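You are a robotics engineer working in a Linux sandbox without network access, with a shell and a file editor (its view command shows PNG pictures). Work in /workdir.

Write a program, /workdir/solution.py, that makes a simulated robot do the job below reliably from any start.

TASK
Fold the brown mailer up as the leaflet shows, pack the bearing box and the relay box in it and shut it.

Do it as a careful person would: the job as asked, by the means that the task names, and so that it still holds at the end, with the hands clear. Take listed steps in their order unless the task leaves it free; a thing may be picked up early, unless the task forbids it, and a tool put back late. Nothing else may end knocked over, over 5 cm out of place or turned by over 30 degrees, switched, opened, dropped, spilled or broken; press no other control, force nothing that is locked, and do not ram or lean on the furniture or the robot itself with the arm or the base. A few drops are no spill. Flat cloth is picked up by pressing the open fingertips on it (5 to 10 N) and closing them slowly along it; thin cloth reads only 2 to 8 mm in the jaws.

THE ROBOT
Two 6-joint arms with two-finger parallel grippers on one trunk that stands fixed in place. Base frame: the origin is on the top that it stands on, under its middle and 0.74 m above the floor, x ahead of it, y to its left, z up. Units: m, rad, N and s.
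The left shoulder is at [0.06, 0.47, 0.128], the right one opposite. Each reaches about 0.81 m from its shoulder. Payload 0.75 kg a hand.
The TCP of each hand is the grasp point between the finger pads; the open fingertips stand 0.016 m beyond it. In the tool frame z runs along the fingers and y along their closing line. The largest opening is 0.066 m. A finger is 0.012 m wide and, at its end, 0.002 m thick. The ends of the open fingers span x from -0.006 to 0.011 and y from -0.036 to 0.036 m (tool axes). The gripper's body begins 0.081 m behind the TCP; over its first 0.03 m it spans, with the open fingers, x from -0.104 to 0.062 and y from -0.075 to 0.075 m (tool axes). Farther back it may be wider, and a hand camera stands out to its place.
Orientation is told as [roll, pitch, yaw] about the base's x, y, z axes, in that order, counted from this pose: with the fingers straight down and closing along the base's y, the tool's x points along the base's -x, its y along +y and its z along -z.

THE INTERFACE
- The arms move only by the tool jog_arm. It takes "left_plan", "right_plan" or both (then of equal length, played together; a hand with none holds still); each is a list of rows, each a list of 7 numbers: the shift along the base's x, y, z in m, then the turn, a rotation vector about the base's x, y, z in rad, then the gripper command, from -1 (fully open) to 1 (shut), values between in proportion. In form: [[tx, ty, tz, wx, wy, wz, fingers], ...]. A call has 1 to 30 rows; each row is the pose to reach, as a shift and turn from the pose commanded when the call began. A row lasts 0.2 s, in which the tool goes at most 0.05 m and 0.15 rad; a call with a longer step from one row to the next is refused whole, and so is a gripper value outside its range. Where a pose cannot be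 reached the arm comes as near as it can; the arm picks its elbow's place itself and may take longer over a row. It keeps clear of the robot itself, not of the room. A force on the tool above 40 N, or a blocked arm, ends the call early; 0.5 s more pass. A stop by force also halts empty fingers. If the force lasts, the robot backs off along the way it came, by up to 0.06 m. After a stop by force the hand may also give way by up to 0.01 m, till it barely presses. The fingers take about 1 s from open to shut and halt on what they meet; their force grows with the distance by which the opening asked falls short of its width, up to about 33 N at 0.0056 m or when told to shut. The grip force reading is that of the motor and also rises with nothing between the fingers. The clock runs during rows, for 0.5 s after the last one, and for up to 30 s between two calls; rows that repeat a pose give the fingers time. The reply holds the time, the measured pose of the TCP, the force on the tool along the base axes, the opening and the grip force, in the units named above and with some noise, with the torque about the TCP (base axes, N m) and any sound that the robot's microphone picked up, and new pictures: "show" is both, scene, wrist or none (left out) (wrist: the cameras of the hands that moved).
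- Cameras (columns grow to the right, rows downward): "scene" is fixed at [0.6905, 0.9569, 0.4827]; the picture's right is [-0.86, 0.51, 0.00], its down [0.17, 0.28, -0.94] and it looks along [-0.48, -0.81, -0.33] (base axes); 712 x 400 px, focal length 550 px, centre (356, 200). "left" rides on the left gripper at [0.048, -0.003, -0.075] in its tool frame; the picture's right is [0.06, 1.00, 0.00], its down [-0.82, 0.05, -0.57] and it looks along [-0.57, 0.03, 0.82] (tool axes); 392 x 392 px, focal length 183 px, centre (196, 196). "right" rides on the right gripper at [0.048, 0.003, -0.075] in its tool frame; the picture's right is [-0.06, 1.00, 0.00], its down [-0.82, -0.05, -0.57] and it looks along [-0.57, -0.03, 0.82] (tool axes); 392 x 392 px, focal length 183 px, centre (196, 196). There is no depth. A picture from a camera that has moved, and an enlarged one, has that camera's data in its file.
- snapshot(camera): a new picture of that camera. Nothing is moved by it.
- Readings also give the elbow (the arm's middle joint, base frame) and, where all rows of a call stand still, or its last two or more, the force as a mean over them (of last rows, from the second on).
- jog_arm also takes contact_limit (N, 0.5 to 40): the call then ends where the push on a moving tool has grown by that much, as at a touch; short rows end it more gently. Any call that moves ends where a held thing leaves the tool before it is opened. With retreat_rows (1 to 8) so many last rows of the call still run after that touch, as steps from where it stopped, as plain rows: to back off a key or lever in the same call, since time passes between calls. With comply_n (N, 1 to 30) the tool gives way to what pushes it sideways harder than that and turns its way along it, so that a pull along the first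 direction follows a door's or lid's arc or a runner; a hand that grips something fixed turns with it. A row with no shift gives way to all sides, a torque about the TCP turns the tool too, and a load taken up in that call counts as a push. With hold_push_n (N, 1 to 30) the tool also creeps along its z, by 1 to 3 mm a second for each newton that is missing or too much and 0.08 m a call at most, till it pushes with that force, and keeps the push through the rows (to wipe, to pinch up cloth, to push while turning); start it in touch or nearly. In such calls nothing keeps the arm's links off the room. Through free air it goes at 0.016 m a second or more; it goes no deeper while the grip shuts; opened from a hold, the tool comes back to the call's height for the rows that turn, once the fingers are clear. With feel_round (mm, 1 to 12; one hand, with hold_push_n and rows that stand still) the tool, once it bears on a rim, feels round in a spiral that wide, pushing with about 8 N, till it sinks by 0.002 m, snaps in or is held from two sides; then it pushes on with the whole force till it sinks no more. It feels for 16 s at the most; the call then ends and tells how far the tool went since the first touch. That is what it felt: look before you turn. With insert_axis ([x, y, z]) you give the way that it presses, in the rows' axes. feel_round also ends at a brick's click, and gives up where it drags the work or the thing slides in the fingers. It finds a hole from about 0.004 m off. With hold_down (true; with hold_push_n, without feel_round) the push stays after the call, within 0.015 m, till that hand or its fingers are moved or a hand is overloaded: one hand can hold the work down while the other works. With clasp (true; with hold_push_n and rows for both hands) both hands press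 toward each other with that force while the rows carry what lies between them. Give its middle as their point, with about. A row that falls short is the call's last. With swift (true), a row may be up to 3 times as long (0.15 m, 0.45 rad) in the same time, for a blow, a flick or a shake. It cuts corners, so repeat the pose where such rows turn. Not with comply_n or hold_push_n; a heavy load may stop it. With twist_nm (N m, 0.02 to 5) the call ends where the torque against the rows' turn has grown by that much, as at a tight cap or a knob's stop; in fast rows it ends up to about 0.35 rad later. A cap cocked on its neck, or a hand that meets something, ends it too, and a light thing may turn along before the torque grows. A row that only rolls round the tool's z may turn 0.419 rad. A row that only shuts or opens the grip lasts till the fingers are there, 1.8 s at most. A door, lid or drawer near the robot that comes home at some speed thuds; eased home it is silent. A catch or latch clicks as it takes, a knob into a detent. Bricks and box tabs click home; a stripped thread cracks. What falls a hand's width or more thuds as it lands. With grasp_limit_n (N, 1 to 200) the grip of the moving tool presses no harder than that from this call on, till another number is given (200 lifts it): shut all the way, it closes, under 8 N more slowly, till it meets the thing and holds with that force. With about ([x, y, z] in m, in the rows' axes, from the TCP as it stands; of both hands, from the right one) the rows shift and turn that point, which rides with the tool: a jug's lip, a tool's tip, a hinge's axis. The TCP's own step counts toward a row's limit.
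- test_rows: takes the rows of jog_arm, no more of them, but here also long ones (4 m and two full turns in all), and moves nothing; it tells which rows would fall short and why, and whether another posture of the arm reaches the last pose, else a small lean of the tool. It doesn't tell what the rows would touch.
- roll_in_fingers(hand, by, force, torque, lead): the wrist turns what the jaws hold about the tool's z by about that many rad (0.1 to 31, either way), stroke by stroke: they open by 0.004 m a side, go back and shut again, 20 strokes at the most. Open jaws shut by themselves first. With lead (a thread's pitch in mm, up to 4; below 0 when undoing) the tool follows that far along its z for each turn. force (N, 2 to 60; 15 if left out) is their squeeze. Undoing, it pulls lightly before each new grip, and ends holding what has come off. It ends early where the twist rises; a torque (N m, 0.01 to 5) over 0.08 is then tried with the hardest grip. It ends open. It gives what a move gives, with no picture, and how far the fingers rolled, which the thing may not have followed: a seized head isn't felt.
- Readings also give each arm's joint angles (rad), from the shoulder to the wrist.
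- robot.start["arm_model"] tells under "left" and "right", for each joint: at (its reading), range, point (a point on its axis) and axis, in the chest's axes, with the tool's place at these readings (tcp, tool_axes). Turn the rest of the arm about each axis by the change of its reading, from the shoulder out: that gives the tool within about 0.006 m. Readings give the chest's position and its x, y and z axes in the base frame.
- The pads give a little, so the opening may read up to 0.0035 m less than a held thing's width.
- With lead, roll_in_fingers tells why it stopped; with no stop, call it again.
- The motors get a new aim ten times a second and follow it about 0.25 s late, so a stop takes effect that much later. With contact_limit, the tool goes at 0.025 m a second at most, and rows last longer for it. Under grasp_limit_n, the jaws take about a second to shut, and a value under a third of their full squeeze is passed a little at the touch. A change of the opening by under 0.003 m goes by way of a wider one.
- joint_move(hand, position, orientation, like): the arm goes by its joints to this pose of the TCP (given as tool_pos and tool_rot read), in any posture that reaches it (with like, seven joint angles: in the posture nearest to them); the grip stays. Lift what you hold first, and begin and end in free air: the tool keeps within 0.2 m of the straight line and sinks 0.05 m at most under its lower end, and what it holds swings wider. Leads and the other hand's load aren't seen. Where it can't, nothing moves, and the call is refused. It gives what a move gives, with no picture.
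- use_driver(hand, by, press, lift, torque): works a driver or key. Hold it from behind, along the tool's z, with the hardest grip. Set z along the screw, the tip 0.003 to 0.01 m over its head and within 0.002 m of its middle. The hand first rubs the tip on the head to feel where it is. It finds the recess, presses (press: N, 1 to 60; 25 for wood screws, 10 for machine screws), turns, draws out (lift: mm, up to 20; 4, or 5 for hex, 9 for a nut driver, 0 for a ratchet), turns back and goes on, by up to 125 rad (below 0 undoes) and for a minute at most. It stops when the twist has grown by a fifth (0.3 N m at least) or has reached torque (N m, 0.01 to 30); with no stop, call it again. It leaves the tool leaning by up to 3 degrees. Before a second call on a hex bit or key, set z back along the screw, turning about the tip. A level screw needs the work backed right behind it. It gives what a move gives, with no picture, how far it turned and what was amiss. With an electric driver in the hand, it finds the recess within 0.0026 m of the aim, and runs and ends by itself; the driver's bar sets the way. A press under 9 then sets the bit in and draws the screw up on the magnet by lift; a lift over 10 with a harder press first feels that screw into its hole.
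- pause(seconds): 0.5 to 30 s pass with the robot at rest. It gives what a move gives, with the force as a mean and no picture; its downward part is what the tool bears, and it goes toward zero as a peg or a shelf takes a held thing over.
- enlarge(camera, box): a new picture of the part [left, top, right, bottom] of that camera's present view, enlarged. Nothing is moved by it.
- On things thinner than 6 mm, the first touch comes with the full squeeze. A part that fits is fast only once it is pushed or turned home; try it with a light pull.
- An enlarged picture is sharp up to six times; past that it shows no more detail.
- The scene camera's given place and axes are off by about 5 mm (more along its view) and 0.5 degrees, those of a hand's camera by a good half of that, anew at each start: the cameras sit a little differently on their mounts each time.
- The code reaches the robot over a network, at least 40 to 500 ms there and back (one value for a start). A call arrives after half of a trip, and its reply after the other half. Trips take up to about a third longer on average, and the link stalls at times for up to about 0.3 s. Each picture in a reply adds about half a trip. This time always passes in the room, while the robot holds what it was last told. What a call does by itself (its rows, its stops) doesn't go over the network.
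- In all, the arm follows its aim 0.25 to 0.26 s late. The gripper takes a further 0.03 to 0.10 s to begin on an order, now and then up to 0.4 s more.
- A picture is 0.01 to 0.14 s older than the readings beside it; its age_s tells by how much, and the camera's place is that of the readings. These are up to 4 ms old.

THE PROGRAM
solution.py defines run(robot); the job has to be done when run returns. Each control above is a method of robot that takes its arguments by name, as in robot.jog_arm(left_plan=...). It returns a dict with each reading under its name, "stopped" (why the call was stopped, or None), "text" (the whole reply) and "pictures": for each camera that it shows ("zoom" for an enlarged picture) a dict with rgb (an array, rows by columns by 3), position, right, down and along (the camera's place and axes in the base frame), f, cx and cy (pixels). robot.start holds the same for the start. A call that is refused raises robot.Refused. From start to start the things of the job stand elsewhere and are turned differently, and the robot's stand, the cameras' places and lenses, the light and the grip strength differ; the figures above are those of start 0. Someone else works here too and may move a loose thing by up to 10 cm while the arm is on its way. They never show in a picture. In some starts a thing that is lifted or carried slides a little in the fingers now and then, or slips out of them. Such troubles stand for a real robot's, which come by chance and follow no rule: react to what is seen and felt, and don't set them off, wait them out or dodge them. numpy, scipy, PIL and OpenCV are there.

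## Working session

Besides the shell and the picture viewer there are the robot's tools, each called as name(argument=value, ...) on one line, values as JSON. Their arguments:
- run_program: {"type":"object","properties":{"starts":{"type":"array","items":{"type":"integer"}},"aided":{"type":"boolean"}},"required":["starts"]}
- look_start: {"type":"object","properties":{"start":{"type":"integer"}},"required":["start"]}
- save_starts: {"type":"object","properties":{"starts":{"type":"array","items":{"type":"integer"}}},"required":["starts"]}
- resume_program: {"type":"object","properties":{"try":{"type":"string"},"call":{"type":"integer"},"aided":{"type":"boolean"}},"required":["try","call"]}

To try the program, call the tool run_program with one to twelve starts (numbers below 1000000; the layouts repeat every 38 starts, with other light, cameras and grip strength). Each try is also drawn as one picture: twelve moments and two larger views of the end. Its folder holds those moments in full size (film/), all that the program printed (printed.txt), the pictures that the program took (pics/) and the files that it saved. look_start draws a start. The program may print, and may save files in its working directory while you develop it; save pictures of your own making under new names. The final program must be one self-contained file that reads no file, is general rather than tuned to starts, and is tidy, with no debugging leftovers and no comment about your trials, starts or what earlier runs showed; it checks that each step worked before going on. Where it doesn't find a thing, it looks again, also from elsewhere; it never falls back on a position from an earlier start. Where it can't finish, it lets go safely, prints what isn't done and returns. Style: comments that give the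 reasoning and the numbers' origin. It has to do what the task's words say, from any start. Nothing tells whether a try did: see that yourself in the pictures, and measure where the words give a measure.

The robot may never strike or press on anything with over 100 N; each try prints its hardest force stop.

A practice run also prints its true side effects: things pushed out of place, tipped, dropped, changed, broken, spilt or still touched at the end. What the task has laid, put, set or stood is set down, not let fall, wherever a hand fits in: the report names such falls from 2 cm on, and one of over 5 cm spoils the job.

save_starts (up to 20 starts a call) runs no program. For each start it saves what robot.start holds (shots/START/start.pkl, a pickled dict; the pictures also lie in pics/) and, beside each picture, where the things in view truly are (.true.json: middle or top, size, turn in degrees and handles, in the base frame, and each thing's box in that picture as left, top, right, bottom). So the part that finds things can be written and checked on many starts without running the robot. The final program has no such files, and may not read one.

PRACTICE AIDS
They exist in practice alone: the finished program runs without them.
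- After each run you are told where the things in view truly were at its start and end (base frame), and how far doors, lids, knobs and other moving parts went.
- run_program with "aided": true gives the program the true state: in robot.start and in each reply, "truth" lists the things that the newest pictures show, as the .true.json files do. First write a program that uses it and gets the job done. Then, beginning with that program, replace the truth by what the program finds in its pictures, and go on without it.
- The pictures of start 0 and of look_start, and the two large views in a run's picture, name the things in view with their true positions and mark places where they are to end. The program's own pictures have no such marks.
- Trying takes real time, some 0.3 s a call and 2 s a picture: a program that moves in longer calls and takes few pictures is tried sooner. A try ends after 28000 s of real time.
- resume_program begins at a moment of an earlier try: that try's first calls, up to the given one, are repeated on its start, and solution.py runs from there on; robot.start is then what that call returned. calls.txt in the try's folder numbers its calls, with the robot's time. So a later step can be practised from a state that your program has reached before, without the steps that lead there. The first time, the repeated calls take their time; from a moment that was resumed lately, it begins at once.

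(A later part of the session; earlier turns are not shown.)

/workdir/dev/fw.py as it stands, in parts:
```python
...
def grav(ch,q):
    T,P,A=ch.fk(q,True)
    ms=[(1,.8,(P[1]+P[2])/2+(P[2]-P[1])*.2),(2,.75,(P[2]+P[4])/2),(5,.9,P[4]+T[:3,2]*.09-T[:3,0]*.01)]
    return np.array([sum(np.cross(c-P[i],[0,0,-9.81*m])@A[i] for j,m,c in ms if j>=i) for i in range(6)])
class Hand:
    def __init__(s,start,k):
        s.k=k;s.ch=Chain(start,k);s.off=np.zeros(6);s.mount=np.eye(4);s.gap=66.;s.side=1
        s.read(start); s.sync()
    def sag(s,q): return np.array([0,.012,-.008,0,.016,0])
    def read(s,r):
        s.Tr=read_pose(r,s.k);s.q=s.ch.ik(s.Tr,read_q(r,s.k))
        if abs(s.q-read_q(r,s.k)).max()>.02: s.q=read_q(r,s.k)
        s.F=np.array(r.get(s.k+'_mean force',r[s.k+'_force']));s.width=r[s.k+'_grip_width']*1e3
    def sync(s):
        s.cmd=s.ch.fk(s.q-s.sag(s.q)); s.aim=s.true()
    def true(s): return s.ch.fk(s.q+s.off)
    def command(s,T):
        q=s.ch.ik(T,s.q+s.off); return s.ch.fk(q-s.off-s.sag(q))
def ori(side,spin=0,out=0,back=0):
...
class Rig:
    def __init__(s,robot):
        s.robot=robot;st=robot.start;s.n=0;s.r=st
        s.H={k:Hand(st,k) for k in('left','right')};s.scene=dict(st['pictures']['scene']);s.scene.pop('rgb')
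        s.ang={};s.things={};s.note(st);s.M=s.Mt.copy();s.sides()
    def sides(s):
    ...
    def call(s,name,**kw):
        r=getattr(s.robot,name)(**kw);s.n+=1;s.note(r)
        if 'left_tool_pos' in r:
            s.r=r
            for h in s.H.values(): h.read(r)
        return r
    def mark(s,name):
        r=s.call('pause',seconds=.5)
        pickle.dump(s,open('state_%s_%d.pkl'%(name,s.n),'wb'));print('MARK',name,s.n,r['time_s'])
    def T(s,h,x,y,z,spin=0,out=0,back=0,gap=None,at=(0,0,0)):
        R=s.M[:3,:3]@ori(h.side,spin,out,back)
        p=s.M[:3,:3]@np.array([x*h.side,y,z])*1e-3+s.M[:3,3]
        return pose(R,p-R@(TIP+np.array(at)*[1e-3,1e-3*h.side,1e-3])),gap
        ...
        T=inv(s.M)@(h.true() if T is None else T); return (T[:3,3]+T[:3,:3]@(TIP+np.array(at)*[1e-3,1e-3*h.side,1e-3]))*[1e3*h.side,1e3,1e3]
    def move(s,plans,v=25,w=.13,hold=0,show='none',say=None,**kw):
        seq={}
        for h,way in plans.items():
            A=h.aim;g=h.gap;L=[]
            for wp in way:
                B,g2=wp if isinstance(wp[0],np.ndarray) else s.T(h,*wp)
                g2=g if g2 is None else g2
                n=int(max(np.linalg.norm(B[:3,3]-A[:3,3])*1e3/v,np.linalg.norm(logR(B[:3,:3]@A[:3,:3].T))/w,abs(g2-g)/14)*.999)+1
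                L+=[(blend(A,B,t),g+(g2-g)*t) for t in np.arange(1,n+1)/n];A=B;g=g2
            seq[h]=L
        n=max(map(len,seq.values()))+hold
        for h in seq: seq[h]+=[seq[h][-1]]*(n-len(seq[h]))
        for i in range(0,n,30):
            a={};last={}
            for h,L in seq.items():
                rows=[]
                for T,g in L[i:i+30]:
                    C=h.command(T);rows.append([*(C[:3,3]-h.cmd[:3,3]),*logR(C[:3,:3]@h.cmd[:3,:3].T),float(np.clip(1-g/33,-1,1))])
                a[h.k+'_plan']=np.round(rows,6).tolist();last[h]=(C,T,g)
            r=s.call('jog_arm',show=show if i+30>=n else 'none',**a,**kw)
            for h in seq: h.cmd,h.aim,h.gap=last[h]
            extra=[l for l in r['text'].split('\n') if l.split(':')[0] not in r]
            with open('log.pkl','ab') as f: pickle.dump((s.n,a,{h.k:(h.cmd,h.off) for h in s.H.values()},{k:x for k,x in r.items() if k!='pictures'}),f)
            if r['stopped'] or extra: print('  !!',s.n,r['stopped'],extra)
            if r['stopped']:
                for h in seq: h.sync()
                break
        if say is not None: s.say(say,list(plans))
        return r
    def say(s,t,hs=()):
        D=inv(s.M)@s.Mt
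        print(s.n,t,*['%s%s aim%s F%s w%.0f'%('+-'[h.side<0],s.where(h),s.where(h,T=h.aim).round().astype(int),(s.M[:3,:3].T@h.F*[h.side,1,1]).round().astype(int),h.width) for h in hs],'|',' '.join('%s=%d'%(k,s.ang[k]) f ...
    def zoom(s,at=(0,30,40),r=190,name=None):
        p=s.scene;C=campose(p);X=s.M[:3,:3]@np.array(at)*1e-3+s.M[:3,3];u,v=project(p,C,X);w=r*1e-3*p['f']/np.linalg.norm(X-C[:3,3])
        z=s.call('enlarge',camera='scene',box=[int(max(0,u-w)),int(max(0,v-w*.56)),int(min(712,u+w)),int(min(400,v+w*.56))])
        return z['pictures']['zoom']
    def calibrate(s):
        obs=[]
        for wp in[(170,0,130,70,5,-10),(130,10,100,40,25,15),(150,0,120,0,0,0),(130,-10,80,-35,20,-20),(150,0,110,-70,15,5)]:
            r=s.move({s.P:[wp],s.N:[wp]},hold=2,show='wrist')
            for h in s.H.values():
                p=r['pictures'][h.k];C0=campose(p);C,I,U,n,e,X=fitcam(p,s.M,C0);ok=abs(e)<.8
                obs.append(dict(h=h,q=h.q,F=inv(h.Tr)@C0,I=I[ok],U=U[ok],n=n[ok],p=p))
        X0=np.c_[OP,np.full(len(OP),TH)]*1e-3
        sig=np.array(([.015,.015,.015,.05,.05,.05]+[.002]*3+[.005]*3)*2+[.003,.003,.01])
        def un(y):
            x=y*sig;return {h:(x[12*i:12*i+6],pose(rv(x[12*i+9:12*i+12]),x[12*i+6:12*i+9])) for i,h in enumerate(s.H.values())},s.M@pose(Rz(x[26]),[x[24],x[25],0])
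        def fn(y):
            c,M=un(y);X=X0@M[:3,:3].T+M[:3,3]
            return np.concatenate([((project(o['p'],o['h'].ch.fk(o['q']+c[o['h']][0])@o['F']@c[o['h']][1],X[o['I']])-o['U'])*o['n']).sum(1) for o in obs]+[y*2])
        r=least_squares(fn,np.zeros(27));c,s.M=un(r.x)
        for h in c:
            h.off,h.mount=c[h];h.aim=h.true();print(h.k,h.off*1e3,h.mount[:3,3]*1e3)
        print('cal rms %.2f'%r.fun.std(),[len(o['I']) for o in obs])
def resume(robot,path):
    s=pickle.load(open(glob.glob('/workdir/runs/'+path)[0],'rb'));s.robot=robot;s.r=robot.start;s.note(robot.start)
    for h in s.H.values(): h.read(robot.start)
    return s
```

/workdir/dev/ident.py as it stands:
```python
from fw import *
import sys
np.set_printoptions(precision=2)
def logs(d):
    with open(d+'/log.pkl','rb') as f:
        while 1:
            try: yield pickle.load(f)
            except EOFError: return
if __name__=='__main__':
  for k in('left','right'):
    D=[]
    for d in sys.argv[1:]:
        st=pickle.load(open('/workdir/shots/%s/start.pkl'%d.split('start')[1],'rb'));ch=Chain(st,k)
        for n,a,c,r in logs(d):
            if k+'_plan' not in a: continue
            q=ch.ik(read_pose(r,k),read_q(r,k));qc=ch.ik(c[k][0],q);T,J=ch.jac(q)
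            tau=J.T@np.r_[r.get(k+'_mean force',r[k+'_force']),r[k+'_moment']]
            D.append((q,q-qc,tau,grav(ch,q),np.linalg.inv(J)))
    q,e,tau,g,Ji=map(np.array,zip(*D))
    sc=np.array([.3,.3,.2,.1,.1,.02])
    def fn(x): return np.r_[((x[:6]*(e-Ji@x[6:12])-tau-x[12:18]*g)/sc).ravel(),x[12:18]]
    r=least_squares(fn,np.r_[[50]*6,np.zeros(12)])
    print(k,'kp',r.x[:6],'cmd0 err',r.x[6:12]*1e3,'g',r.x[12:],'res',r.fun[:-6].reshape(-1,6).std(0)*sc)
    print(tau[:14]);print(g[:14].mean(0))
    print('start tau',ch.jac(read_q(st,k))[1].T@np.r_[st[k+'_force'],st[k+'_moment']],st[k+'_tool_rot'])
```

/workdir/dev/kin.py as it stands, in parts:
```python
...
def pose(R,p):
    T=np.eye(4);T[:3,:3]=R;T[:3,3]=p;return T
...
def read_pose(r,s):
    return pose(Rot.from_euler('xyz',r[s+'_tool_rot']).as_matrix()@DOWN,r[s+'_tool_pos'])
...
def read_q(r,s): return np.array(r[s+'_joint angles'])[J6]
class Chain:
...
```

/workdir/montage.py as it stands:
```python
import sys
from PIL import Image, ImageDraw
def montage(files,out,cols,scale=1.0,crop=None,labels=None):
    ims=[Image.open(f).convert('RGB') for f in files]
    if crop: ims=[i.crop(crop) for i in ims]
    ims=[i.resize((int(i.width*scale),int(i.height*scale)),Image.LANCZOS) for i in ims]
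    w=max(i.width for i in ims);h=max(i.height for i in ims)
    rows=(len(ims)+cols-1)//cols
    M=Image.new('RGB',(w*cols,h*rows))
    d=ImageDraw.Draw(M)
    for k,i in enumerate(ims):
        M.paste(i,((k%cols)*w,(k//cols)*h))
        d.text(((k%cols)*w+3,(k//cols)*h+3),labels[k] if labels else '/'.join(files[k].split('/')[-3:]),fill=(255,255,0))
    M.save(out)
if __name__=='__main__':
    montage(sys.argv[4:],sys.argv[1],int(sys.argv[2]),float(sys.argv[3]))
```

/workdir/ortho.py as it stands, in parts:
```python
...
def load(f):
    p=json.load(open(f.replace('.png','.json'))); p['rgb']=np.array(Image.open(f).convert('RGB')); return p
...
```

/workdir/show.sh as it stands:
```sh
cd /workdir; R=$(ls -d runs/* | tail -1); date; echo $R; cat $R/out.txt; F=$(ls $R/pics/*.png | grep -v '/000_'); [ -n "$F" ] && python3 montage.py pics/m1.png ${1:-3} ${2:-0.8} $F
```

View /workdir/pics/m1.png

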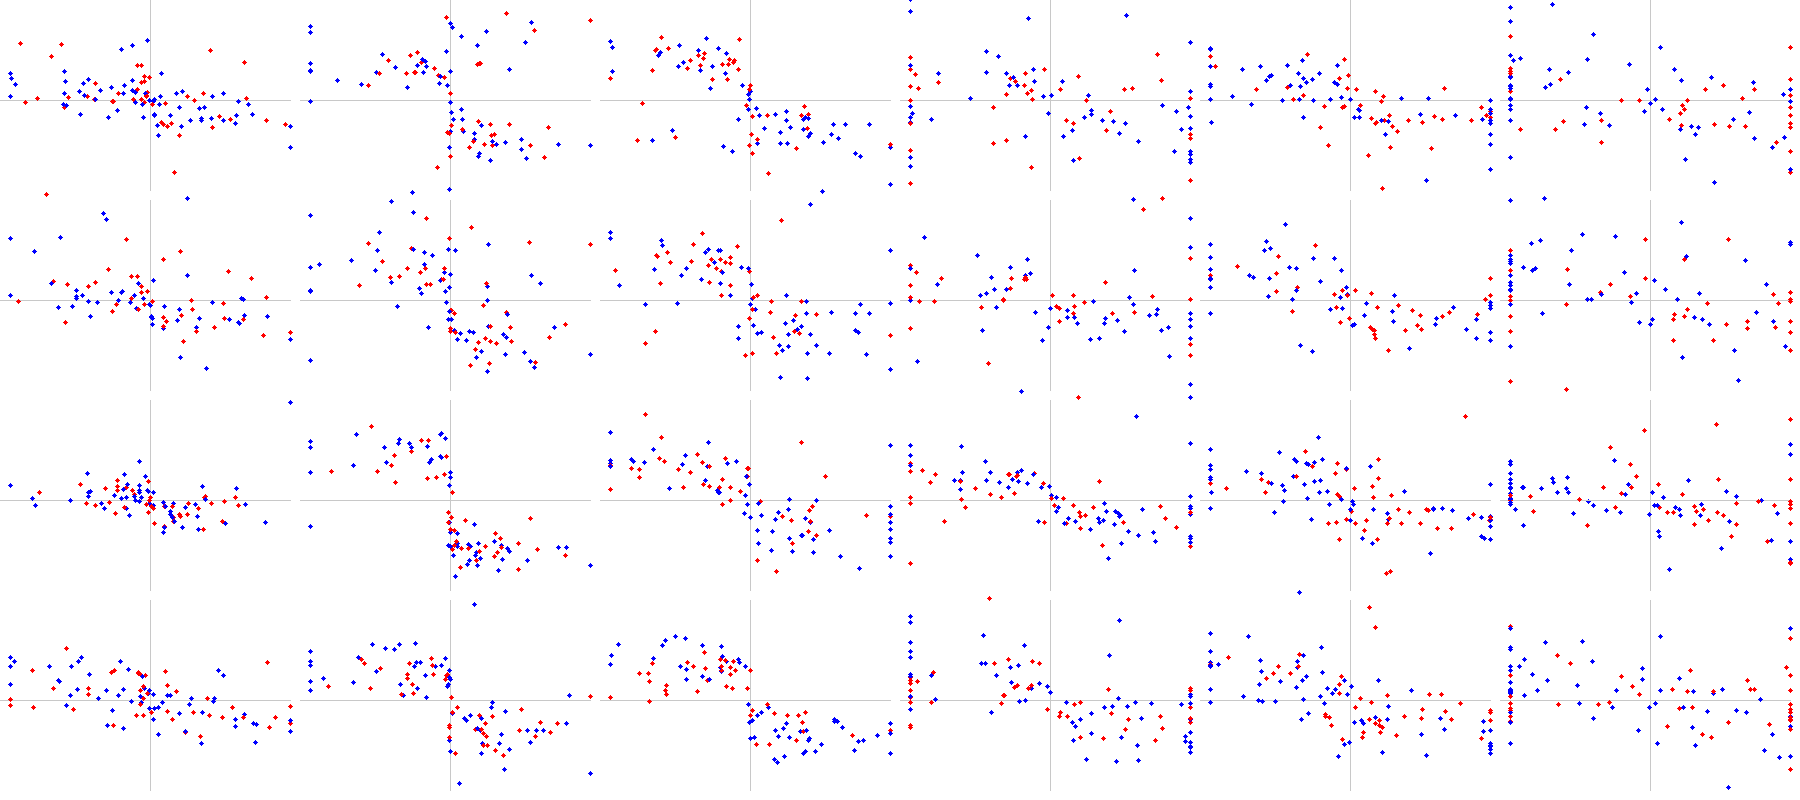

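```bash
cd /workdir/dev; cat > ident3.py <<'EOF'
from ident import *
np.set_printoptions(precision=2)
KG=np.array([0,2.8,2.,12,8,0])*1e-3;FR=np.array([3,9,8,4.5,4.7,3.5])*1e-3
for d in sys.argv[1:]:
  for k in('left','right'):
    st=pickle.load(open('/workdir/shots/%s/start.pkl'%d.split('start')[1],'rb'));ch=Chain(st,k);q0=ch.ik(read_pose(st,k),read_q(st,k))
    cmd=ch.fk(q0-KG*grav(ch,q0));qm=q0.copy();qc=q0;E=[]
    for n,a,c,r in logs(d):
        if r['stopped']: break
        for row in a[k+'_plan']:
            C=pose(rv(row[3:6])@cmd[:3,:3],cmd[:3,3]+row[:3]);qc=ch.ik(C,qc);qe=qc+KG*grav(ch,qc);qm=np.clip(qm,qe-FR,qe+FR)
        cmd=C;T=read_pose(r,k);E.append(np.r_[n,(T[:3,3]-ch.fk(qm)[:3,3])*1e3,read_q(r,k)]);qm=ch.ik(T,qm)
    E=np.array(E);print(k,np.median(E[:,1:4],0),1.48*np.median(abs(E[:,1:4]-np.median(E[:,1:4],0)),0))
    if k=='right' and '15' in d[-3:]: print(E[:10]);print(E[-8:]);print(read_q(r,k))
EOF
python3 ident3.py ../runs/007*
```

```text
left [ 0.21 -0.56 -3.11] [0.74 0.67 0.7 ]
right [-0.    0.03 -2.1 ] [0.84 0.68 1.12]
[[ 1.    0.   -0.1   0.    0.72  0.15  1.45 -0.    1.55  0.71]
 [ 2.   -1.67 -0.82 -2.13  0.76 -0.26  2.61  1.    0.77  0.04]
 [ 3.   -0.35  0.69 -1.84  0.57 -0.17  2.55  1.05  1.   -0.18]
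 [ 4.   -0.7  -1.59 -2.87  0.61 -0.14  2.56  1.07  0.88 -0.13]
 [ 5.   -1.27  0.3  -3.76  0.59 -0.26  2.62  1.01  0.98 -0.08]
 [ 6.   -0.63 -0.77 -2.98  0.51 -0.18  2.71  1.22  0.9  -0.41]
 [ 7.   -0.77  0.92 -1.24  0.57 -0.21  2.57  0.95  0.9  -0.08]
 [ 8.   -0.    0.42 -1.78  0.57 -0.21  2.66  1.12  0.89 -0.2 ]
 [ 9.    0.87  1.26 -1.71  0.71 -0.39  2.57  0.75  0.59 -0.15]
 [10.   -0.94  1.11 -1.23  0.57 -0.41  2.54  0.7   0.73 -0.21]]
[[64.    0.39 -0.06 -0.28  0.84 -0.25  2.52  0.96  0.8  -1.61]
 [65.   -1.05 -1.19 -1.35  0.72 -0.13  2.24  0.38  1.03 -1.52]
 [66.    0.19  0.17 -1.08  0.75 -0.13  2.15  0.34  1.21 -1.49]
 [67.    0.41 -0.21 -0.82  0.75 -0.13  2.21  0.44  1.06 -1.58]
 [68.   -0.17 -0.11 -2.94  0.86 -0.19  2.21  0.28  1.09 -1.36]
 [69.    0.61  0.37 -0.86  0.83 -0.17  2.25  0.36  0.98 -1.44]
 [70.    0.37 -0.41 -2.07  0.82 -0.11  2.14  0.3   1.07 -1.39]
 [71.   -1.46 -0.11 -2.58  0.78 -0.19  2.22  0.41  1.07 -1.4 ]]
[ 0.7  -0.49  2.71  0.7   0.53 -2.11]
left [ 0.42 -0.65 -3.04] [1.03 1.24 2.1 ]
right [ 0.22  0.92 -3.02] [0.94 0.98 0.89]
```

```bash
cd /workdir/dev; python3 - <<'EOF'
s=open('fw.py').read()
s=s.replace("""    def sag(s,q): return np.array([0,.012,-.008,0,.016,0])""","""    def sag(s,q): return KG*grav(s.ch,q)""")
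s=s.replace("class Hand:","KG=np.array([0,2.8,2.,12,8,0])*1e-3;FR=np.array([3,9,8,4.5,4.7,3.5])*1e-3\nclass Hand:")
s=s.replace("s.cmd=s.ch.fk(s.q-s.sag(s.q)); s.aim=s.true()","s.cmd=s.ch.fk(s.q-.8*s.sag(s.q)); s.aim=s.true();s.qa=s.q.copy();s.lead=np.zeros(6);s.nfree=0")
s=s.replace("q=s.ch.ik(T,s.q+s.off); return s.ch.fk(q-s.off-s.sag(q))","""q=s.ch.ik(T,s.qa+s.off)-s.off; s.lead=np.clip(s.lead+5*(q-s.qa),-FR,FR);s.qa=q
        s.worst=np.minimum(getattr(s,'worst',q),q)
        return s.ch.fk(q+s.lead-s.sag(q))""")
s=s.replace("show='none',say=None,**kw)","show='none',say=None,free=False,**kw)")
s=s.replace("        if say is not None:","""        for h in seq:
            if h.worst[1]<-.3 or h.worst[2]<.5 or h.worst[4]<.25: print('  posture',h.k,np.round(h.worst[[1,2,4]],2).tolist())
            h.worst=h.qa
            if free and not r['stopped']:
                h.nfree+=1;h.cmd[:3,3]+=(h.true()[:3,3]-h.aim[:3,3])/min(h.nfree,5)
        if say is not None:""")
s=s.replace("hold=2,show='wrist')","hold=1,show='wrist',free=True)")
s=s.replace("s.M[:3,3];u,v","s.M[:3,3];u,v")
s=s.replace("D=inv(s.M)@s.Mt","D=inv(s.Mt0)@s.Mt").replace("s.M=s.Mt.copy();","s.M=s.Mt.copy();s.Mt0=s.Mt.copy();")
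open('fw.py','w').write(s)
EOF
cd ..; cat > solution.py <<'EOF'
import sys; sys.path.insert(0,'/workdir/dev')
from fw import *
def run(robot):
    sys.stdout=open('out.txt','w',buffering=1)
    g=Rig(robot);P,N=g.P,g.N
    g.calibrate()
    g.move({P:[(180,0,70,0,15,0,66)],N:[(180,0,70,0,15,0,66)]},say='park',free=True)
    g.mark('cal')
    o=(-90,35,0,0)
    g.move({P:[(235,0,60,*o),(232,0,10,*o)],N:[(40,0,50,0,25,0,66),(40,0,12,0,25,0,66)]},say='over',free=True)
    g.move({P:[(230,0,1,*o)],N:[(40,0,0,0,25,0,66)]},v=5,say='down')
    for x,z in[(222,1),(217,1),(214,1),(214,4),(214,8),(213,14),(211,20),(205,22),(190,22),(170,25)]:
        g.move({P:[(x,0,z,*o)]},v=3,say='s')
        if x in(213,205): g.zoom((150,0,20),130)
    if g.ang['outer+']<5: return
    for x,z in[(150,30),(200,30),(130,35),(190,35),(110,42),(170,42),(96,45),(160,45),(75,42),(150,45)]:
        g.move({P:[(x,0,z,*o)]},v=10,say='f')
        if x in(96,75): g.zoom((80,0,50),150)
    for t in(1,3,10,20):
        g.call('pause',seconds=t);g.say('wait')
    g.zoom((80,0,50),150)
EOF
```

```text
(no output)
```

run_program(starts=[15], aided=true)

```text
start 15: the program ran to its end; ended at 34 s after 21 calls; force stops 0; side effects: none; picture: runs/008_start15/film.png
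truly, at the start (base frame, m): brown mailer middle [0.168, -0.023, 0.002], turned 90.0 degrees; bearing box middle [0.031, -0.185, 0.008], turned 96.0 degrees; brown mailer inside top [0.164, -0.023, 0.003], turned 90.0 degrees; relay box middle [0.049, 0.185, 0.009], turned -166.0 degrees; brown mailer right front ear middle [0.25, 0.09, 0.002], turned to -0.0 degrees (shut 90.0, open 0.0); brown mailer front wall middle [0.251, -0.023, 0.002], turned to 0.0 degrees (shut 90.0, open 0.0); brown mailer left front ear middle [0.249, -0.137, 0.002], turned to -0.0 degrees (shut 90.0, open 0.0); brown mailer right outer wall middle [0.168, 0.1, 0.002], turned to -0.0 degrees (shut 90.0, open 0.0); brown mailer right wall top middle [0.168, 0.133, 0.002], turned to 0.0 degrees (shut 90.0, open 0.0); brown mailer left inner wall middle [0.167, -0.211, 0.002], turned to 0.0 degrees (shut 90.0, open 0.0); brown mailer right inner wall middle [0.168, 0.165, 0.002], turned to 0.0 degrees (shut 90.0, open 0.0); brown mailer left wall top middle [0.167, -0.179, 0.002], turned to 0.0 degrees (shut 90.0, open 0.0); brown mailer left outer wall middle [0.167, -0.146, 0.002], turned to -0.0 degrees (shut 90.0, open 0.0); brown mailer right back ear middle [0.086, 0.091, 0.002], turned to 0.0 degrees (shut 90.0, open 0.0); brown mailer back wall middle [0.084, -0.023, 0.002], turned to -0.0 degrees (shut 90.0, open 0.0); brown mailer left back ear middle [0.085, -0.137, 0.002], turned to 0.0 degrees (shut 90.0, open 0.0)
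truly, at the end (base frame, m): brown mailer middle [0.168, -0.023, 0.002], turned 90.0 degrees; bearing box middle [0.031, -0.185, 0.008], turned 96.0 degrees; brown mailer inside top [0.164, -0.023, 0.003], turned 90.0 degrees; relay box middle [0.049, 0.185, 0.009], turned -166.0 degrees; brown mailer right inner wall middle [0.168, 0.165, 0.002], turned to 0.0 degrees (shut 90.0, open 0.0); brown mailer right wall top middle [0.168, 0.133, 0.002], turned to 0.0 degrees (shut 90.0, open 0.0); brown mailer left outer wall middle [0.167, -0.146, 0.002], turned to -0.0 degrees (shut 90.0, open 0.0); brown mailer right outer wall middle [0.168, 0.1, 0.002], turned to -0.0 degrees (shut 90.0, open 0.0); brown mailer back wall middle [0.084, -0.023, 0.002], turned to -0.0 degrees (shut 90.0, open 0.0); brown mailer front wall middle [0.251, -0.023, 0.002], turned to 0.0 degrees (shut 90.0, open 0.0); brown mailer left back ear middle [0.085, -0.137, 0.002], turned to 0.0 degrees (shut 90.0, open 0.0); brown mailer left front ear middle [0.249, -0.137, 0.002], turned to -0.0 degrees (shut 90.0, open 0.0); brown mailer left wall top middle [0.167, -0.179, 0.002], turned to 0.0 degrees (shut 90.0, open 0.0); brown mailer right back ear middle [0.086, 0.091, 0.002], turned to 0.0 degrees (shut 90.0, open 0.0); brown mailer right front ear middle [0.25, 0.09, 0.002], turned to -0.0 degrees (shut 90.0, open 0.0); brown mailer left inner wall middle [0.167, -0.211, 0.002], turned to 0.0 degrees (shut 90.0, open 0.0)
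truly, parts that move: brown mailer right front ear turns from 90 (shut) to 0 (open) degrees: -0 at the start, -0 to -0 on the way, -0 at the end; brown mailer front wall turns from 90 (shut) to 0 (open) degrees: 0 at the start, 0 to 0 on the way, 0 at the end; brown mailer left front ear turns from 90 (shut) to 0 (open) degrees: -0 at the start, -0 to -0 on the way, -0 at the end; brown mailer right outer wall turns from 90 (shut) to 0 (open) degrees: -0 at the start, -0 to -0 on the way, -0 at the end; brown mailer right wall top turns from 90 (shut) to 0 (open) degrees: 0 at the start, 0 to 0 on the way, 0 at the end; brown mailer left inner wall turns from 90 (shut) to 0 (open) degrees: 0 at the start, 0 to 0 on the way, 0 at the end; brown mailer right inner wall turns from 90 (shut) to 0 (open) degrees: 0 at the start, 0 to 0 on the way, 0 at the end; brown mailer left wall top turns from 90 (shut) to 0 (open) degrees: 0 at the start, 0 to 0 on the way, 0 at the end
```

```bash
sh /workdir/show.sh
```

```text
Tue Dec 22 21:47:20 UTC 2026
runs/008_start15
left [  3.6 -14.7  11.7  23.8   1.5  10.5] [-0.4 -2.   1.9]
right [-29.5  -8.3   8.7  48.3  51.6 -13.3] [-1.9  1.2  0.4]
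cal rms 0.37 [147, 164, 165, 148, 301, 288, 183, 199, 277, 271]
6 park +[179.6  -1.   69.7] aim[180   0  70] F[-3 -1  5] w66 -[179.3  -0.4  70.8] aim[180   0  70] F[-9 -3  0] w66 |  | M [0 0] 0 t0
MARK cal 7 16.3
  posture left [-0.38, 2.22, 0.37]
8 over +[233.4   0.8  36.1] aim[232   0  10] F[-1 -3  5] w0 -[40.5 -1.  12.7] aim[40  0 12] F[-1 -1  6] w66 |  | M [0 0] 0 t0
9 down +[233.6   2.   32. ] aim[230   0   1] F[-1  0  2] w0 -[40.1 -1.4  9.2] aim[40  0  0] F[-1  0  5] w66 |  | M [0 0] 0 t0
10 s +[224.6   1.9  33.1] aim[222   0   1] F[7 3 0] w0 |  | M [0 0] 0 t0
11 s +[219.9   1.4  32.7] aim[217   0   1] F[8 4 0] w0 |  | M [0 0] 0 t0
12 s +[216.4   2.7  33.4] aim[214   0   1] F[9 2 0] w0 |  | M [0 0] 0 t0
13 s +[214.8   2.7  36.8] aim[214   0   4] F[ 0  1 -7] w0 |  | M [0 0] 0 t0
14 s +[215.    2.8  41.4] aim[214   0   8] F[-1  1 -8] w0 |  | M [0 0] 0 t0
15 s +[213.6   1.8  47.5] aim[213   0  14] F[-1  2 -9] w0 |  | M [0 0] 0 t0
17 s +[212.4   1.   53.6] aim[211   0  20] F[-1  1 -7] w0 |  | M [0 0] 0 t0
18 s +[206.9   1.1  53.5] aim[205   0  22] F[8 3 0] w0 |  | M [0 0] 0 t0
20 s +[192.7   0.8  54.4] aim[190   0  22] F[8 3 0] w0 |  | M [0 0] 0 t0
21 s +[173.2   0.1  56.9] aim[170   0  25] F[8 4 0] w0 |  | M [0 0] 0 t0
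```

View /workdir/pics/m1.png

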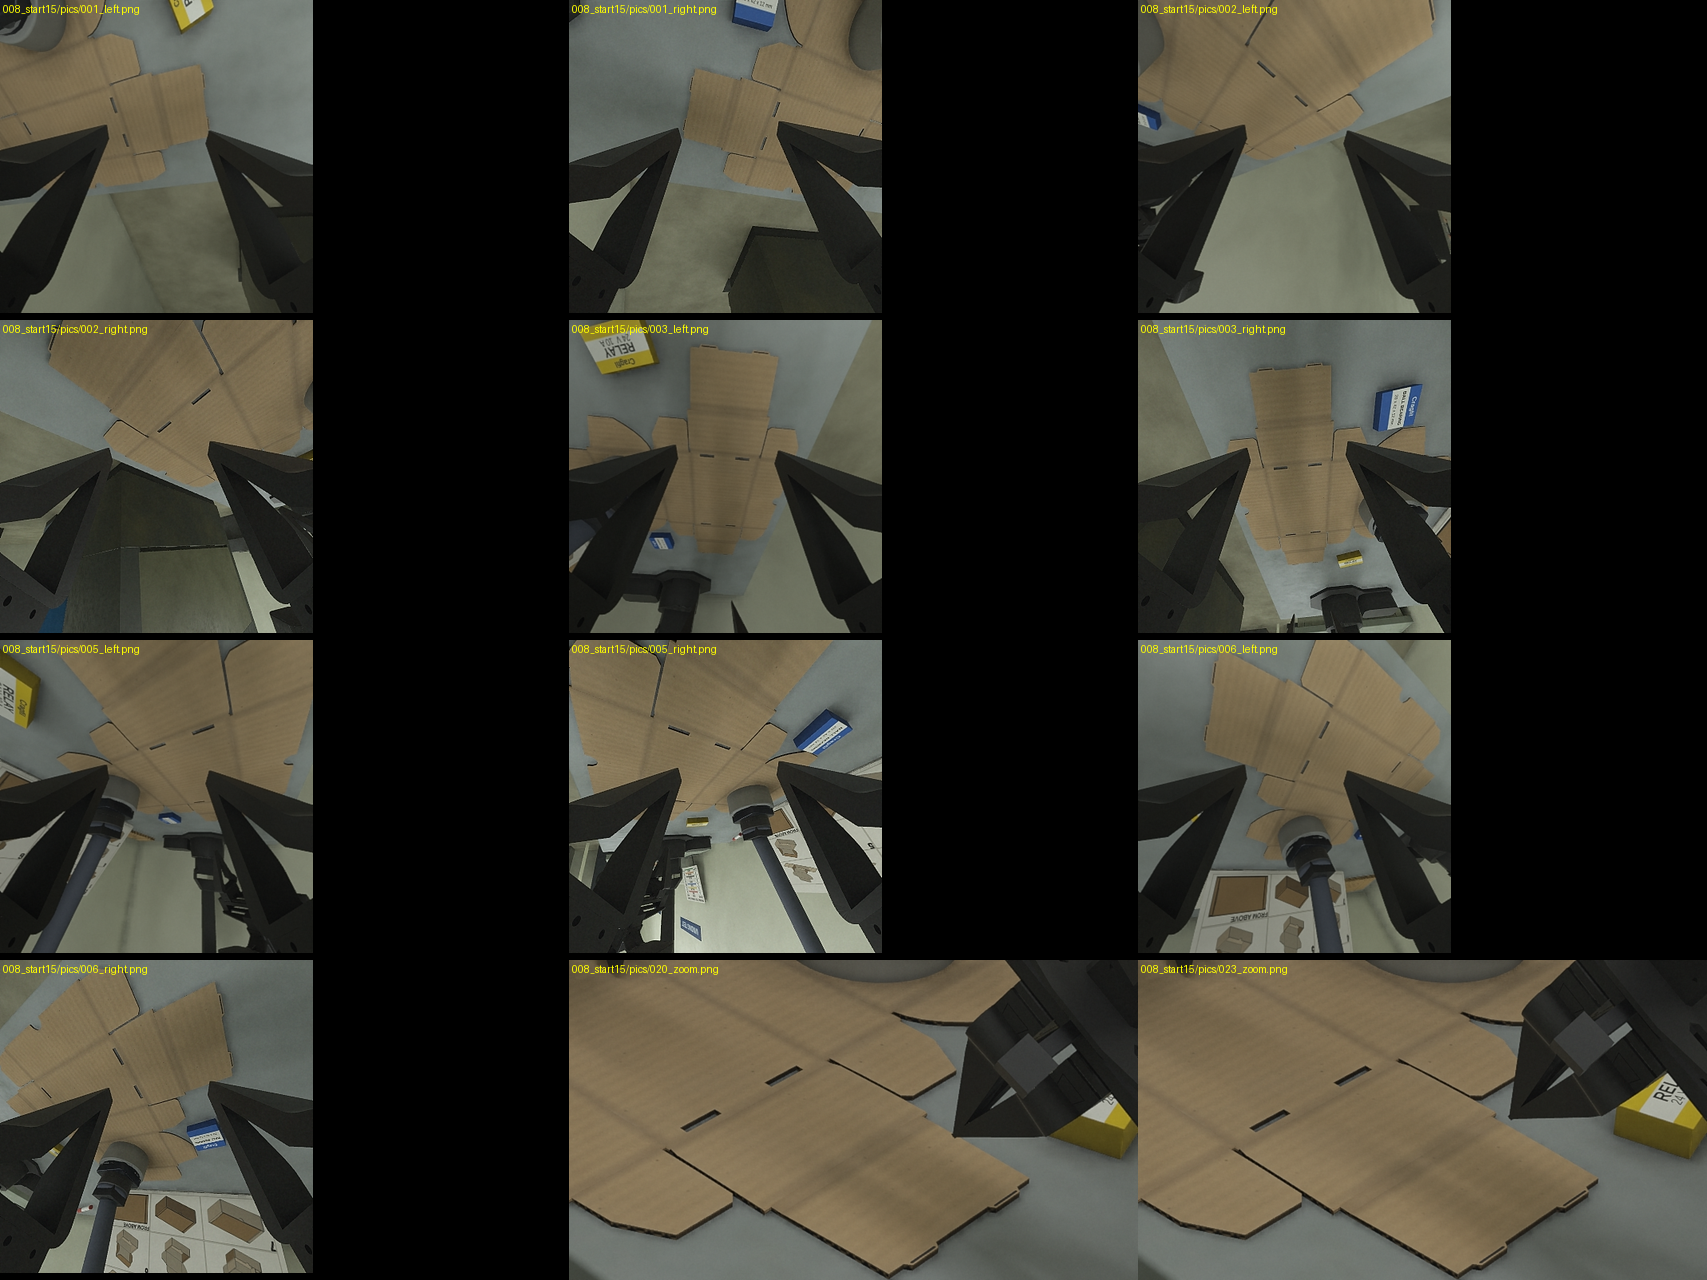

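```bash
cd /workdir/dev; python3 - <<'EOF'
from ident import *
for n,a,c,r in logs('../runs/008_start15'):
    if n in(8,9):
        print(n,len(a['left_plan']),np.round(a['left_plan'][-1],4).tolist(),np.round(a['right_plan'][-1],4).tolist());print([l for l in r['text'].split('\n') if not any(k in l for k in('moment','chest','grip','elbow','force:'))])
EOF
```

```text
8 16 [-0.0064, 0.0619, -0.0652, -0.2592, -0.6459, -1.4508, 1.0] [-0.0068, 0.1379, -0.0606, 0.1693, 0.0112, 0.0253, -1.0]
['time_s: 19.9', 'left_tool_pos: [0.1657, 0.2179, 0.0477]', 'left_tool_rot: [0.593, 0.019, 3.11]', 'left_joint angles: [0.923, -0.29, 0.0, 2.681, 0.951, 0.428, -3.074]', 'left hand out of reach, approached as far as the arm can: row 15 (row 15: joint 6 at its end (1 is at the shoulder); short by 0.011 m and 0.017 rad)', 'right_tool_pos: [0.1596, -0.0573, 0.0307]', 'right_tool_rot: [-0.059, -0.471, 1.62]', 'right_joint angles: [1.292, 0.187, 0.0, 2.129, 0.25, 0.372, -0.527]', "left joints allow a turn about the tool's z of: [0.0, -6.109]", "right joints allow a turn about the tool's z of: [3.491, -2.443]"]
9 3 [-0.0003, -0.0021, -0.0143, -0.0001, 0.0009, -0.001, 1.0] [-0.0002, -0.0, -0.0122, -0.0007, -0.0003, 0.0005, -1.0]
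['time_s: 21.3', 'left_tool_pos: [0.1644, 0.2179, 0.0438]', 'left_tool_rot: [0.581, 0.021, 3.11]', 'left_joint angles: [0.939, -0.279, 0.0, 2.683, 0.942, 0.412, -3.06]', 'left hand out of reach, approached as far as the arm can: row 1 (row 1: joint 6 at its end (1 is at the shoulder); short by 0.007 m and 0.0 rad)', 'right_tool_pos: [0.1599, -0.0569, 0.0272]', 'right_tool_rot: [-0.059, -0.471, 1.618]', 'right_joint angles: [1.292, 0.195, 0.0, 2.131, 0.255, 0.361, -0.531]', "left joints allow a turn about the tool's z of: [0.0, -6.109]", "right joints allow a turn about the tool's z of: [3.491, -2.443]"]
```

```bash
cd /workdir/dev; python3 - <<'EOF'
s=open('fw.py').read()
s=s.replace("if l.split(':')[0] not in r]","if l.split(':')[0] not in r or not(l.startswith(('left_','right_','chest','time_s')) or 'joints allow' in l)]")
s=s.replace("        s.worst=np.minimum","        if (q<s.ch.range[:,0]+.03).any() or (q>s.ch.range[:,1]-.03).any(): raise RuntimeError('limit %s %s'%(s.k,q))\n        s.worst=np.minimum")
s=s.replace("if free and not r['stopped']:","if free and not r['stopped'] and not extra:")
open('fw.py','w').write(s)
EOF
cd ..; cat > show.sh <<'EOF'
cd /workdir; R=$(ls -d runs/* | tail -1); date; echo $R; cat $R/out.txt; F=$(ls $R/pics/*${3:-zoom}*.png 2>/dev/null | grep -v '/000_'); [ -n "$F" ] && python3 montage.py pics/m1.png ${1:-3} ${2:-0.7} $F
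EOF
cat > solution.py <<'EOF'
import sys; sys.path.insert(0,'/workdir/dev')
from fw import *
def run(robot):
    sys.stdout=open('out.txt','w',buffering=1)
    g=resume(robot,'008_start15/state_cal*');P,N=g.P,g.N
    o=(90,25,0,0)
    g.move({P:[(235,0,60,*o),(232,0,10,*o)],N:[(40,0,50,0,20,0,66),(40,0,12,0,20,0,66)]},say='over',free=True)
    g.move({P:[(230,0,1,*o)],N:[(40,0,0,0,20,0,66)]},v=5,say='down')
    for x,z in[(222,1),(217,1),(214,1),(214,4),(214,8),(213,14),(211,20),(205,22),(190,22),(170,25)]:
        g.move({P:[(x,0,z,*o)]},v=3,say='s')
        if x in(213,205): g.call('snapshot',camera=P.k)
    if g.ang['outer+']<5: return
    for x,z in[(150,30),(200,30),(130,35),(190,35),(110,42),(170,42),(96,45),(160,45),(75,42),(150,45)]:
        g.move({P:[(x,0,z,*o)]},v=10,say='f')
        if x in(96,75): g.zoom((80,0,50),150)
    for t in(1,3,10,20):
        g.call('pause',seconds=t);g.say('wait')
    g.zoom((80,0,50),150)
EOF
```

```text
(no output)
```

resume_program(try="008_start15", call=7, aided=true)

```text
start 15: the program ran to its end; ended at 34 s after 14 calls; force stops 0; side effects: spares mailer is still touched; picture: runs/009_start15/film.png
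truly, at the start (base frame, m): brown mailer middle [0.168, -0.023, 0.002], turned 90.0 degrees; bearing box middle [0.031, -0.185, 0.008], turned 96.0 degrees; brown mailer inside top [0.164, -0.023, 0.003], turned 90.0 degrees; relay box middle [0.049, 0.185, 0.009], turned -166.0 degrees; brown mailer right front ear middle [0.25, 0.09, 0.002], turned to -0.0 degrees (shut 90.0, open 0.0); brown mailer front wall middle [0.251, -0.023, 0.002], turned to 0.0 degrees (shut 90.0, open 0.0); brown mailer left front ear middle [0.249, -0.137, 0.002], turned to -0.0 degrees (shut 90.0, open 0.0); brown mailer right outer wall middle [0.168, 0.1, 0.002], turned to -0.0 degrees (shut 90.0, open 0.0); brown mailer right wall top middle [0.168, 0.133, 0.002], turned to 0.0 degrees (shut 90.0, open 0.0); brown mailer left inner wall middle [0.167, -0.211, 0.002], turned to 0.0 degrees (shut 90.0, open 0.0); brown mailer right inner wall middle [0.168, 0.165, 0.002], turned to 0.0 degrees (shut 90.0, open 0.0); brown mailer left wall top middle [0.167, -0.179, 0.002], turned to 0.0 degrees (shut 90.0, open 0.0); brown mailer left outer wall middle [0.167, -0.146, 0.002], turned to -0.0 degrees (shut 90.0, open 0.0); brown mailer right back ear middle [0.086, 0.091, 0.002], turned to 0.0 degrees (shut 90.0, open 0.0); brown mailer back wall middle [0.084, -0.023, 0.002], turned to -0.0 degrees (shut 90.0, open 0.0); brown mailer left back ear middle [0.085, -0.137, 0.002], turned to 0.0 degrees (shut 90.0, open 0.0)
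truly, at the end (base frame, m): brown mailer middle [0.168, -0.023, 0.002], turned 90.0 degrees; bearing box middle [0.031, -0.185, 0.008], turned 96.0 degrees; brown mailer inside top [0.164, -0.023, 0.003], turned 90.0 degrees; relay box middle [0.049, 0.185, 0.009], turned -166.0 degrees; brown mailer right inner wall middle [0.168, 0.165, 0.004], turned to 1.3 degrees (shut 90.0, open 0.0); brown mailer right wall top middle [0.168, 0.133, 0.003], turned to 1.3 degrees (shut 90.0, open 0.0); brown mailer right outer wall middle [0.168, 0.1, 0.002], turned to 0.8 degrees (shut 90.0, open 0.0); brown mailer left outer wall middle [0.167, -0.146, 0.002], turned to 0.0 degrees (shut 90.0, open 0.0); brown mailer front wall middle [0.251, -0.023, 0.002], turned to 0.0 degrees (shut 90.0, open 0.0); brown mailer back wall middle [0.084, -0.023, 0.002], turned to 0.0 degrees (shut 90.0, open 0.0); brown mailer right front ear middle [0.25, 0.091, 0.002], turned to 0.0 degrees (shut 90.0, open 0.0); brown mailer left front ear middle [0.25, -0.136, 0.002], turned to 0.0 degrees (shut 90.0, open 0.0); brown mailer left back ear middle [0.085, -0.136, 0.002], turned to 0.0 degrees (shut 90.0, open 0.0); brown mailer right back ear middle [0.086, 0.091, 0.002], turned to 0.0 degrees (shut 90.0, open 0.0); brown mailer left wall top middle [0.167, -0.179, 0.002], turned to -0.0 degrees (shut 90.0, open 0.0); brown mailer left inner wall middle [0.167, -0.211, 0.002], turned to -0.0 degrees (shut 90.0, open 0.0)
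truly, parts that move: brown mailer right front ear turns from 90 (shut) to 0 (open) degrees: -0 at the start, -0 to -0 on the way, 0 at the end; brown mailer front wall turns from 90 (shut) to 0 (open) degrees: 0 at the start, 0 to 0 on the way, 0 at the end; brown mailer left front ear turns from 90 (shut) to 0 (open) degrees: -0 at the start, -0 to -0 on the way, 0 at the end; brown mailer right outer wall turns from 90 (shut) to 0 (open) degrees: -0 at the start, -0 to 0.9 on the way, 0.8 at the end; brown mailer right wall top turns from 90 (shut) to 0 (open) degrees: 0 at the start, 0 to 1.3 on the way, 1.3 at the end; brown mailer left inner wall turns from 90 (shut) to 0 (open) degrees: 0 at the start, 0 to 0 on the way, -0 at the end; brown mailer right inner wall turns from 90 (shut) to 0 (open) degrees: 0 at the start, 0 to 1.3 on the way, 1.3 at the end; brown mailer left wall top turns from 90 (shut) to 0 (open) degrees: 0 at the start, 0 to 0 on the way, -0 at the end
```

```bash
sh /workdir/show.sh 3 0.7 _
```

```text
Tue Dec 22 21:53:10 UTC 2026
runs/009_start15
  posture left [-0.32, 2.22, 0.41]
8 over +[232.8  -0.8   9.6] aim[232   0  10] F[-1 -1  6] w0 -[39.7 -0.4 13. ] aim[40  0 12] F[-1  0  5] w66 |  | M [0 0] 0 t0
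9 down +[230.9  -0.6   1. ] aim[230   0   1] F[ 1 -4  9] w0 -[39.8 -0.6  5.5] aim[40  0  0] F[ 7  1 11] w66 |  | M [0 0] 0 t0
10 s +[223.5  -1.7   0.9] aim[222   0   1] F[8 3 2] w0 |  | M [0 0] 0 t0
11 s +[219.5  -1.5   1.1] aim[217   0   1] F[14  4  7] w0 |  | M [0 0] 0 t0
12 s +[219.3  -1.7   0.9] aim[214   0   1] F[24  7 14] w0 |  | M [0 0] 0 t0
13 s +[219.1   0.3   1.5] aim[214   0   4] F[ 3  1 -1] w0 |  | M [0 0] 0 t0
14 s +[219.1   1.    4.4] aim[214   0   8] F[  6   1 -10] w0 | inner+=0 outer+=0 top+=0 | M [0 0] 0 t0
15 s +[213.5  -0.5  14.3] aim[213   0  14] F[-1  2 -9] w0 | inner+=1 outer+=0 top+=1 | M [0 0] 0 t0
17 s +[210.8  -0.7  20.5] aim[211   0  20] F[ 0  0 -9] w0 | inner+=1 outer+=0 top+=1 | M [0 0] 0 t0
18 s +[204.9  -0.1  21.5] aim[205   0  22] F[8 4 0] w0 | inner+=1 outer+=0 top+=1 | M [0 0] 0 t0
20 s +[189.4  -0.9  23.2] aim[190   0  22] F[9 4 1] w0 | inner+=1 outer+=0 top+=1 | M [0 0] 0 t0
21 s +[169.9  -0.8  25.1] aim[170   0  25] F[ 7  3 -1] w0 | inner+=1 outer+=0 top+=1 | M [0 0] 0 t0
```

View /workdir/pics/m1.png

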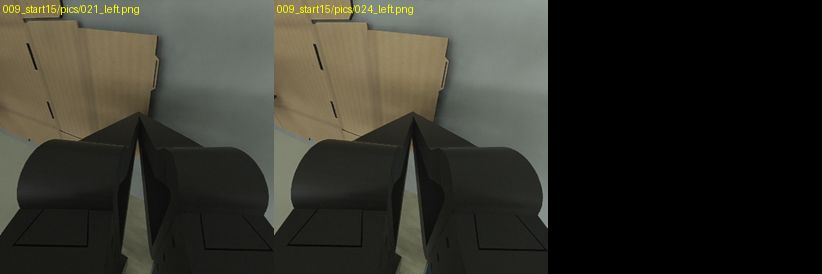

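```bash
cd /workdir; cat > solution.py <<'EOF'
import sys; sys.path.insert(0,'/workdir/dev')
from fw import *
def run(robot):
    sys.stdout=open('out.txt','w',buffering=1)
    g=resume(robot,'008_start15/state_cal*');P,N=g.P,g.N
    o=(90,25,0,0)
    g.move({P:[(235,0,60,*o),(232,0,10,*o)],N:[(40,0,50,0,20,0,66),(40,0,12,0,20,0,66)]},free=True)
    g.move({P:[(226,0,1,*o)],N:[(40,0,0,0,20,0,66)]},v=5,say='down')
    for x,z in[(213,1),(211,5),(211,9),(211,13),(211,17),(230,17),(228,1),(205,2),(190,12),(170,25)]:
        g.move({P:[(x,0,z,*o)]},v=4,say='s')
    if g.ang['outer+']<5: return
    for x,z in[(150,30),(200,30),(130,35),(190,35),(110,42),(170,42),(96,45),(160,45),(75,42),(150,45)]:
        g.move({P:[(x,0,z,*o)]},v=10,say='f')
        if x in(96,75): g.zoom((80,0,50),150)
    for t in(1,3,10,20):
        g.call('pause',seconds=t);g.say('wait')
    g.zoom((80,0,50),150)
EOF
```

```text
(no output)
```

resume_program(try="008_start15", call=7, aided=true)

```text
start 15: the program ran to its end; ended at 92 s after 29 calls; force stops 1, the hardest at 40 N; side effects: spares mailer is still touched; picture: runs/010_start15/film.png
truly, at the start (base frame, m): brown mailer middle [0.168, -0.023, 0.002], turned 90.0 degrees; bearing box middle [0.031, -0.185, 0.008], turned 96.0 degrees; brown mailer inside top [0.164, -0.023, 0.003], turned 90.0 degrees; relay box middle [0.049, 0.185, 0.009], turned -166.0 degrees; brown mailer right front ear middle [0.25, 0.09, 0.002], turned to -0.0 degrees (shut 90.0, open 0.0); brown mailer front wall middle [0.251, -0.023, 0.002], turned to 0.0 degrees (shut 90.0, open 0.0); brown mailer left front ear middle [0.249, -0.137, 0.002], turned to -0.0 degrees (shut 90.0, open 0.0); brown mailer right outer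 wall middle [0.168, 0.1, 0.002], turned to -0.0 degrees (shut 90.0, open 0.0); brown mailer right wall top middle [0.168, 0.133, 0.002], turned to 0.0 degrees (shut 90.0, open 0.0); brown mailer left inner wall middle [0.167, -0.211, 0.002], turned to 0.0 degrees (shut 90.0, open 0.0); brown mailer right inner wall middle [0.168, 0.165, 0.002], turned to 0.0 degrees (shut 90.0, open 0.0); brown mailer left wall top middle [0.167, -0.179, 0.002], turned to 0.0 degrees (shut 90.0, open 0.0); brown mailer left outer wall middle [0.167, -0.146, 0.002], turned to -0.0 degrees (shut 90.0, open 0.0); brown mailer right back ear middle [0.086, 0.091, 0.002], turned to 0.0 degrees (shut 90.0, open 0.0); brown mailer back wall middle [0.084, -0.023, 0.002], turned to -0.0 degrees (shut 90.0, open 0.0); brown mailer left back ear middle [0.085, -0.137, 0.002], turned to 0.0 degrees (shut 90.0, open 0.0)
truly, at the end (base frame, m): brown mailer middle [0.163, -0.085, 0.002], turned 89.0 degrees; bearing box middle [0.036, -0.221, 0.008], turned 123.0 degrees; brown mailer inside top [0.159, -0.085, 0.003], turned 89.0 degrees; relay box middle [0.049, 0.185, 0.009], turned -166.0 degrees; brown mailer right inner wall middle [0.166, 0.103, 0.002], turned to 0.3 degrees (shut 90.0, open 0.0); brown mailer front wall middle [0.246, -0.086, 0.002], turned to 0.1 degrees (shut 90.0, open 0.0); brown mailer right wall top middle [0.165, 0.071, 0.002], turned to 0.2 degrees (shut 90.0, open 0.0); brown mailer back wall middle [0.08, -0.084, 0.002], turned to -0.0 degrees (shut 90.0, open 0.0); brown mailer right outer wall middle [0.165, 0.038, 0.002], turned to -0.0 degrees (shut 90.0, open 0.0); brown mailer right front ear middle [0.247, 0.027, 0.002], turned to -0.0 degrees (shut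 90.0, open 0.0); brown mailer right back ear middle [0.083, 0.03, 0.002], turned to 0.0 degrees (shut 90.0, open 0.0); brown mailer left outer wall middle [0.161, -0.208, 0.002], turned to 0.0 degrees (shut 90.0, open 0.0); brown mailer left front ear middle [0.244, -0.2, 0.002], turned to 0.0 degrees (shut 90.0, open 0.0); brown mailer left back ear middle [0.079, -0.198, 0.002], turned to 0.2 degrees (shut 90.0, open 0.0); brown mailer lid middle [-0.002, -0.083, 0.002], turned to 0.0 degrees (shut 90.0, open 0.0); brown mailer left wall top middle [0.161, -0.241, 0.002], turned to -0.0 degrees (shut 90.0, open 0.0)
truly, parts that move: brown mailer right front ear turns from 90 (shut) to 0 (open) degrees: -0 at the start, -0 to -0 on the way, -0 at the end; brown mailer front wall turns from 90 (shut) to 0 (open) degrees: 0 at the start, 0 to 0.1 on the way, 0.1 at the end; brown mailer left front ear turns from 90 (shut) to 0 (open) degrees: -0 at the start, -0 to -0 on the way, 0 at the end; brown mailer right outer wall turns from 90 (shut) to 0 (open) degrees: -0 at the start, -0 to 7.4 on the way, -0 at the end; brown mailer right wall top turns from 90 (shut) to 0 (open) degrees: 0 at the start, 0 to 6.6 on the way, 0.2 at the end; brown mailer left inner wall turns from 90 (shut) to 0 (open) degrees: 0 at the start, 0 to 0 on the way, -0 at the end; brown mailer right inner wall turns from 90 (shut) to 0 (open) degrees: 0 at the start, 0 to 6.1 on the way, 0.3 at the end; brown mailer left wall top turns from 90 (shut) to 0 (open) degrees: 0 at the start, 0 to 0 on the way, -0 at the end
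```

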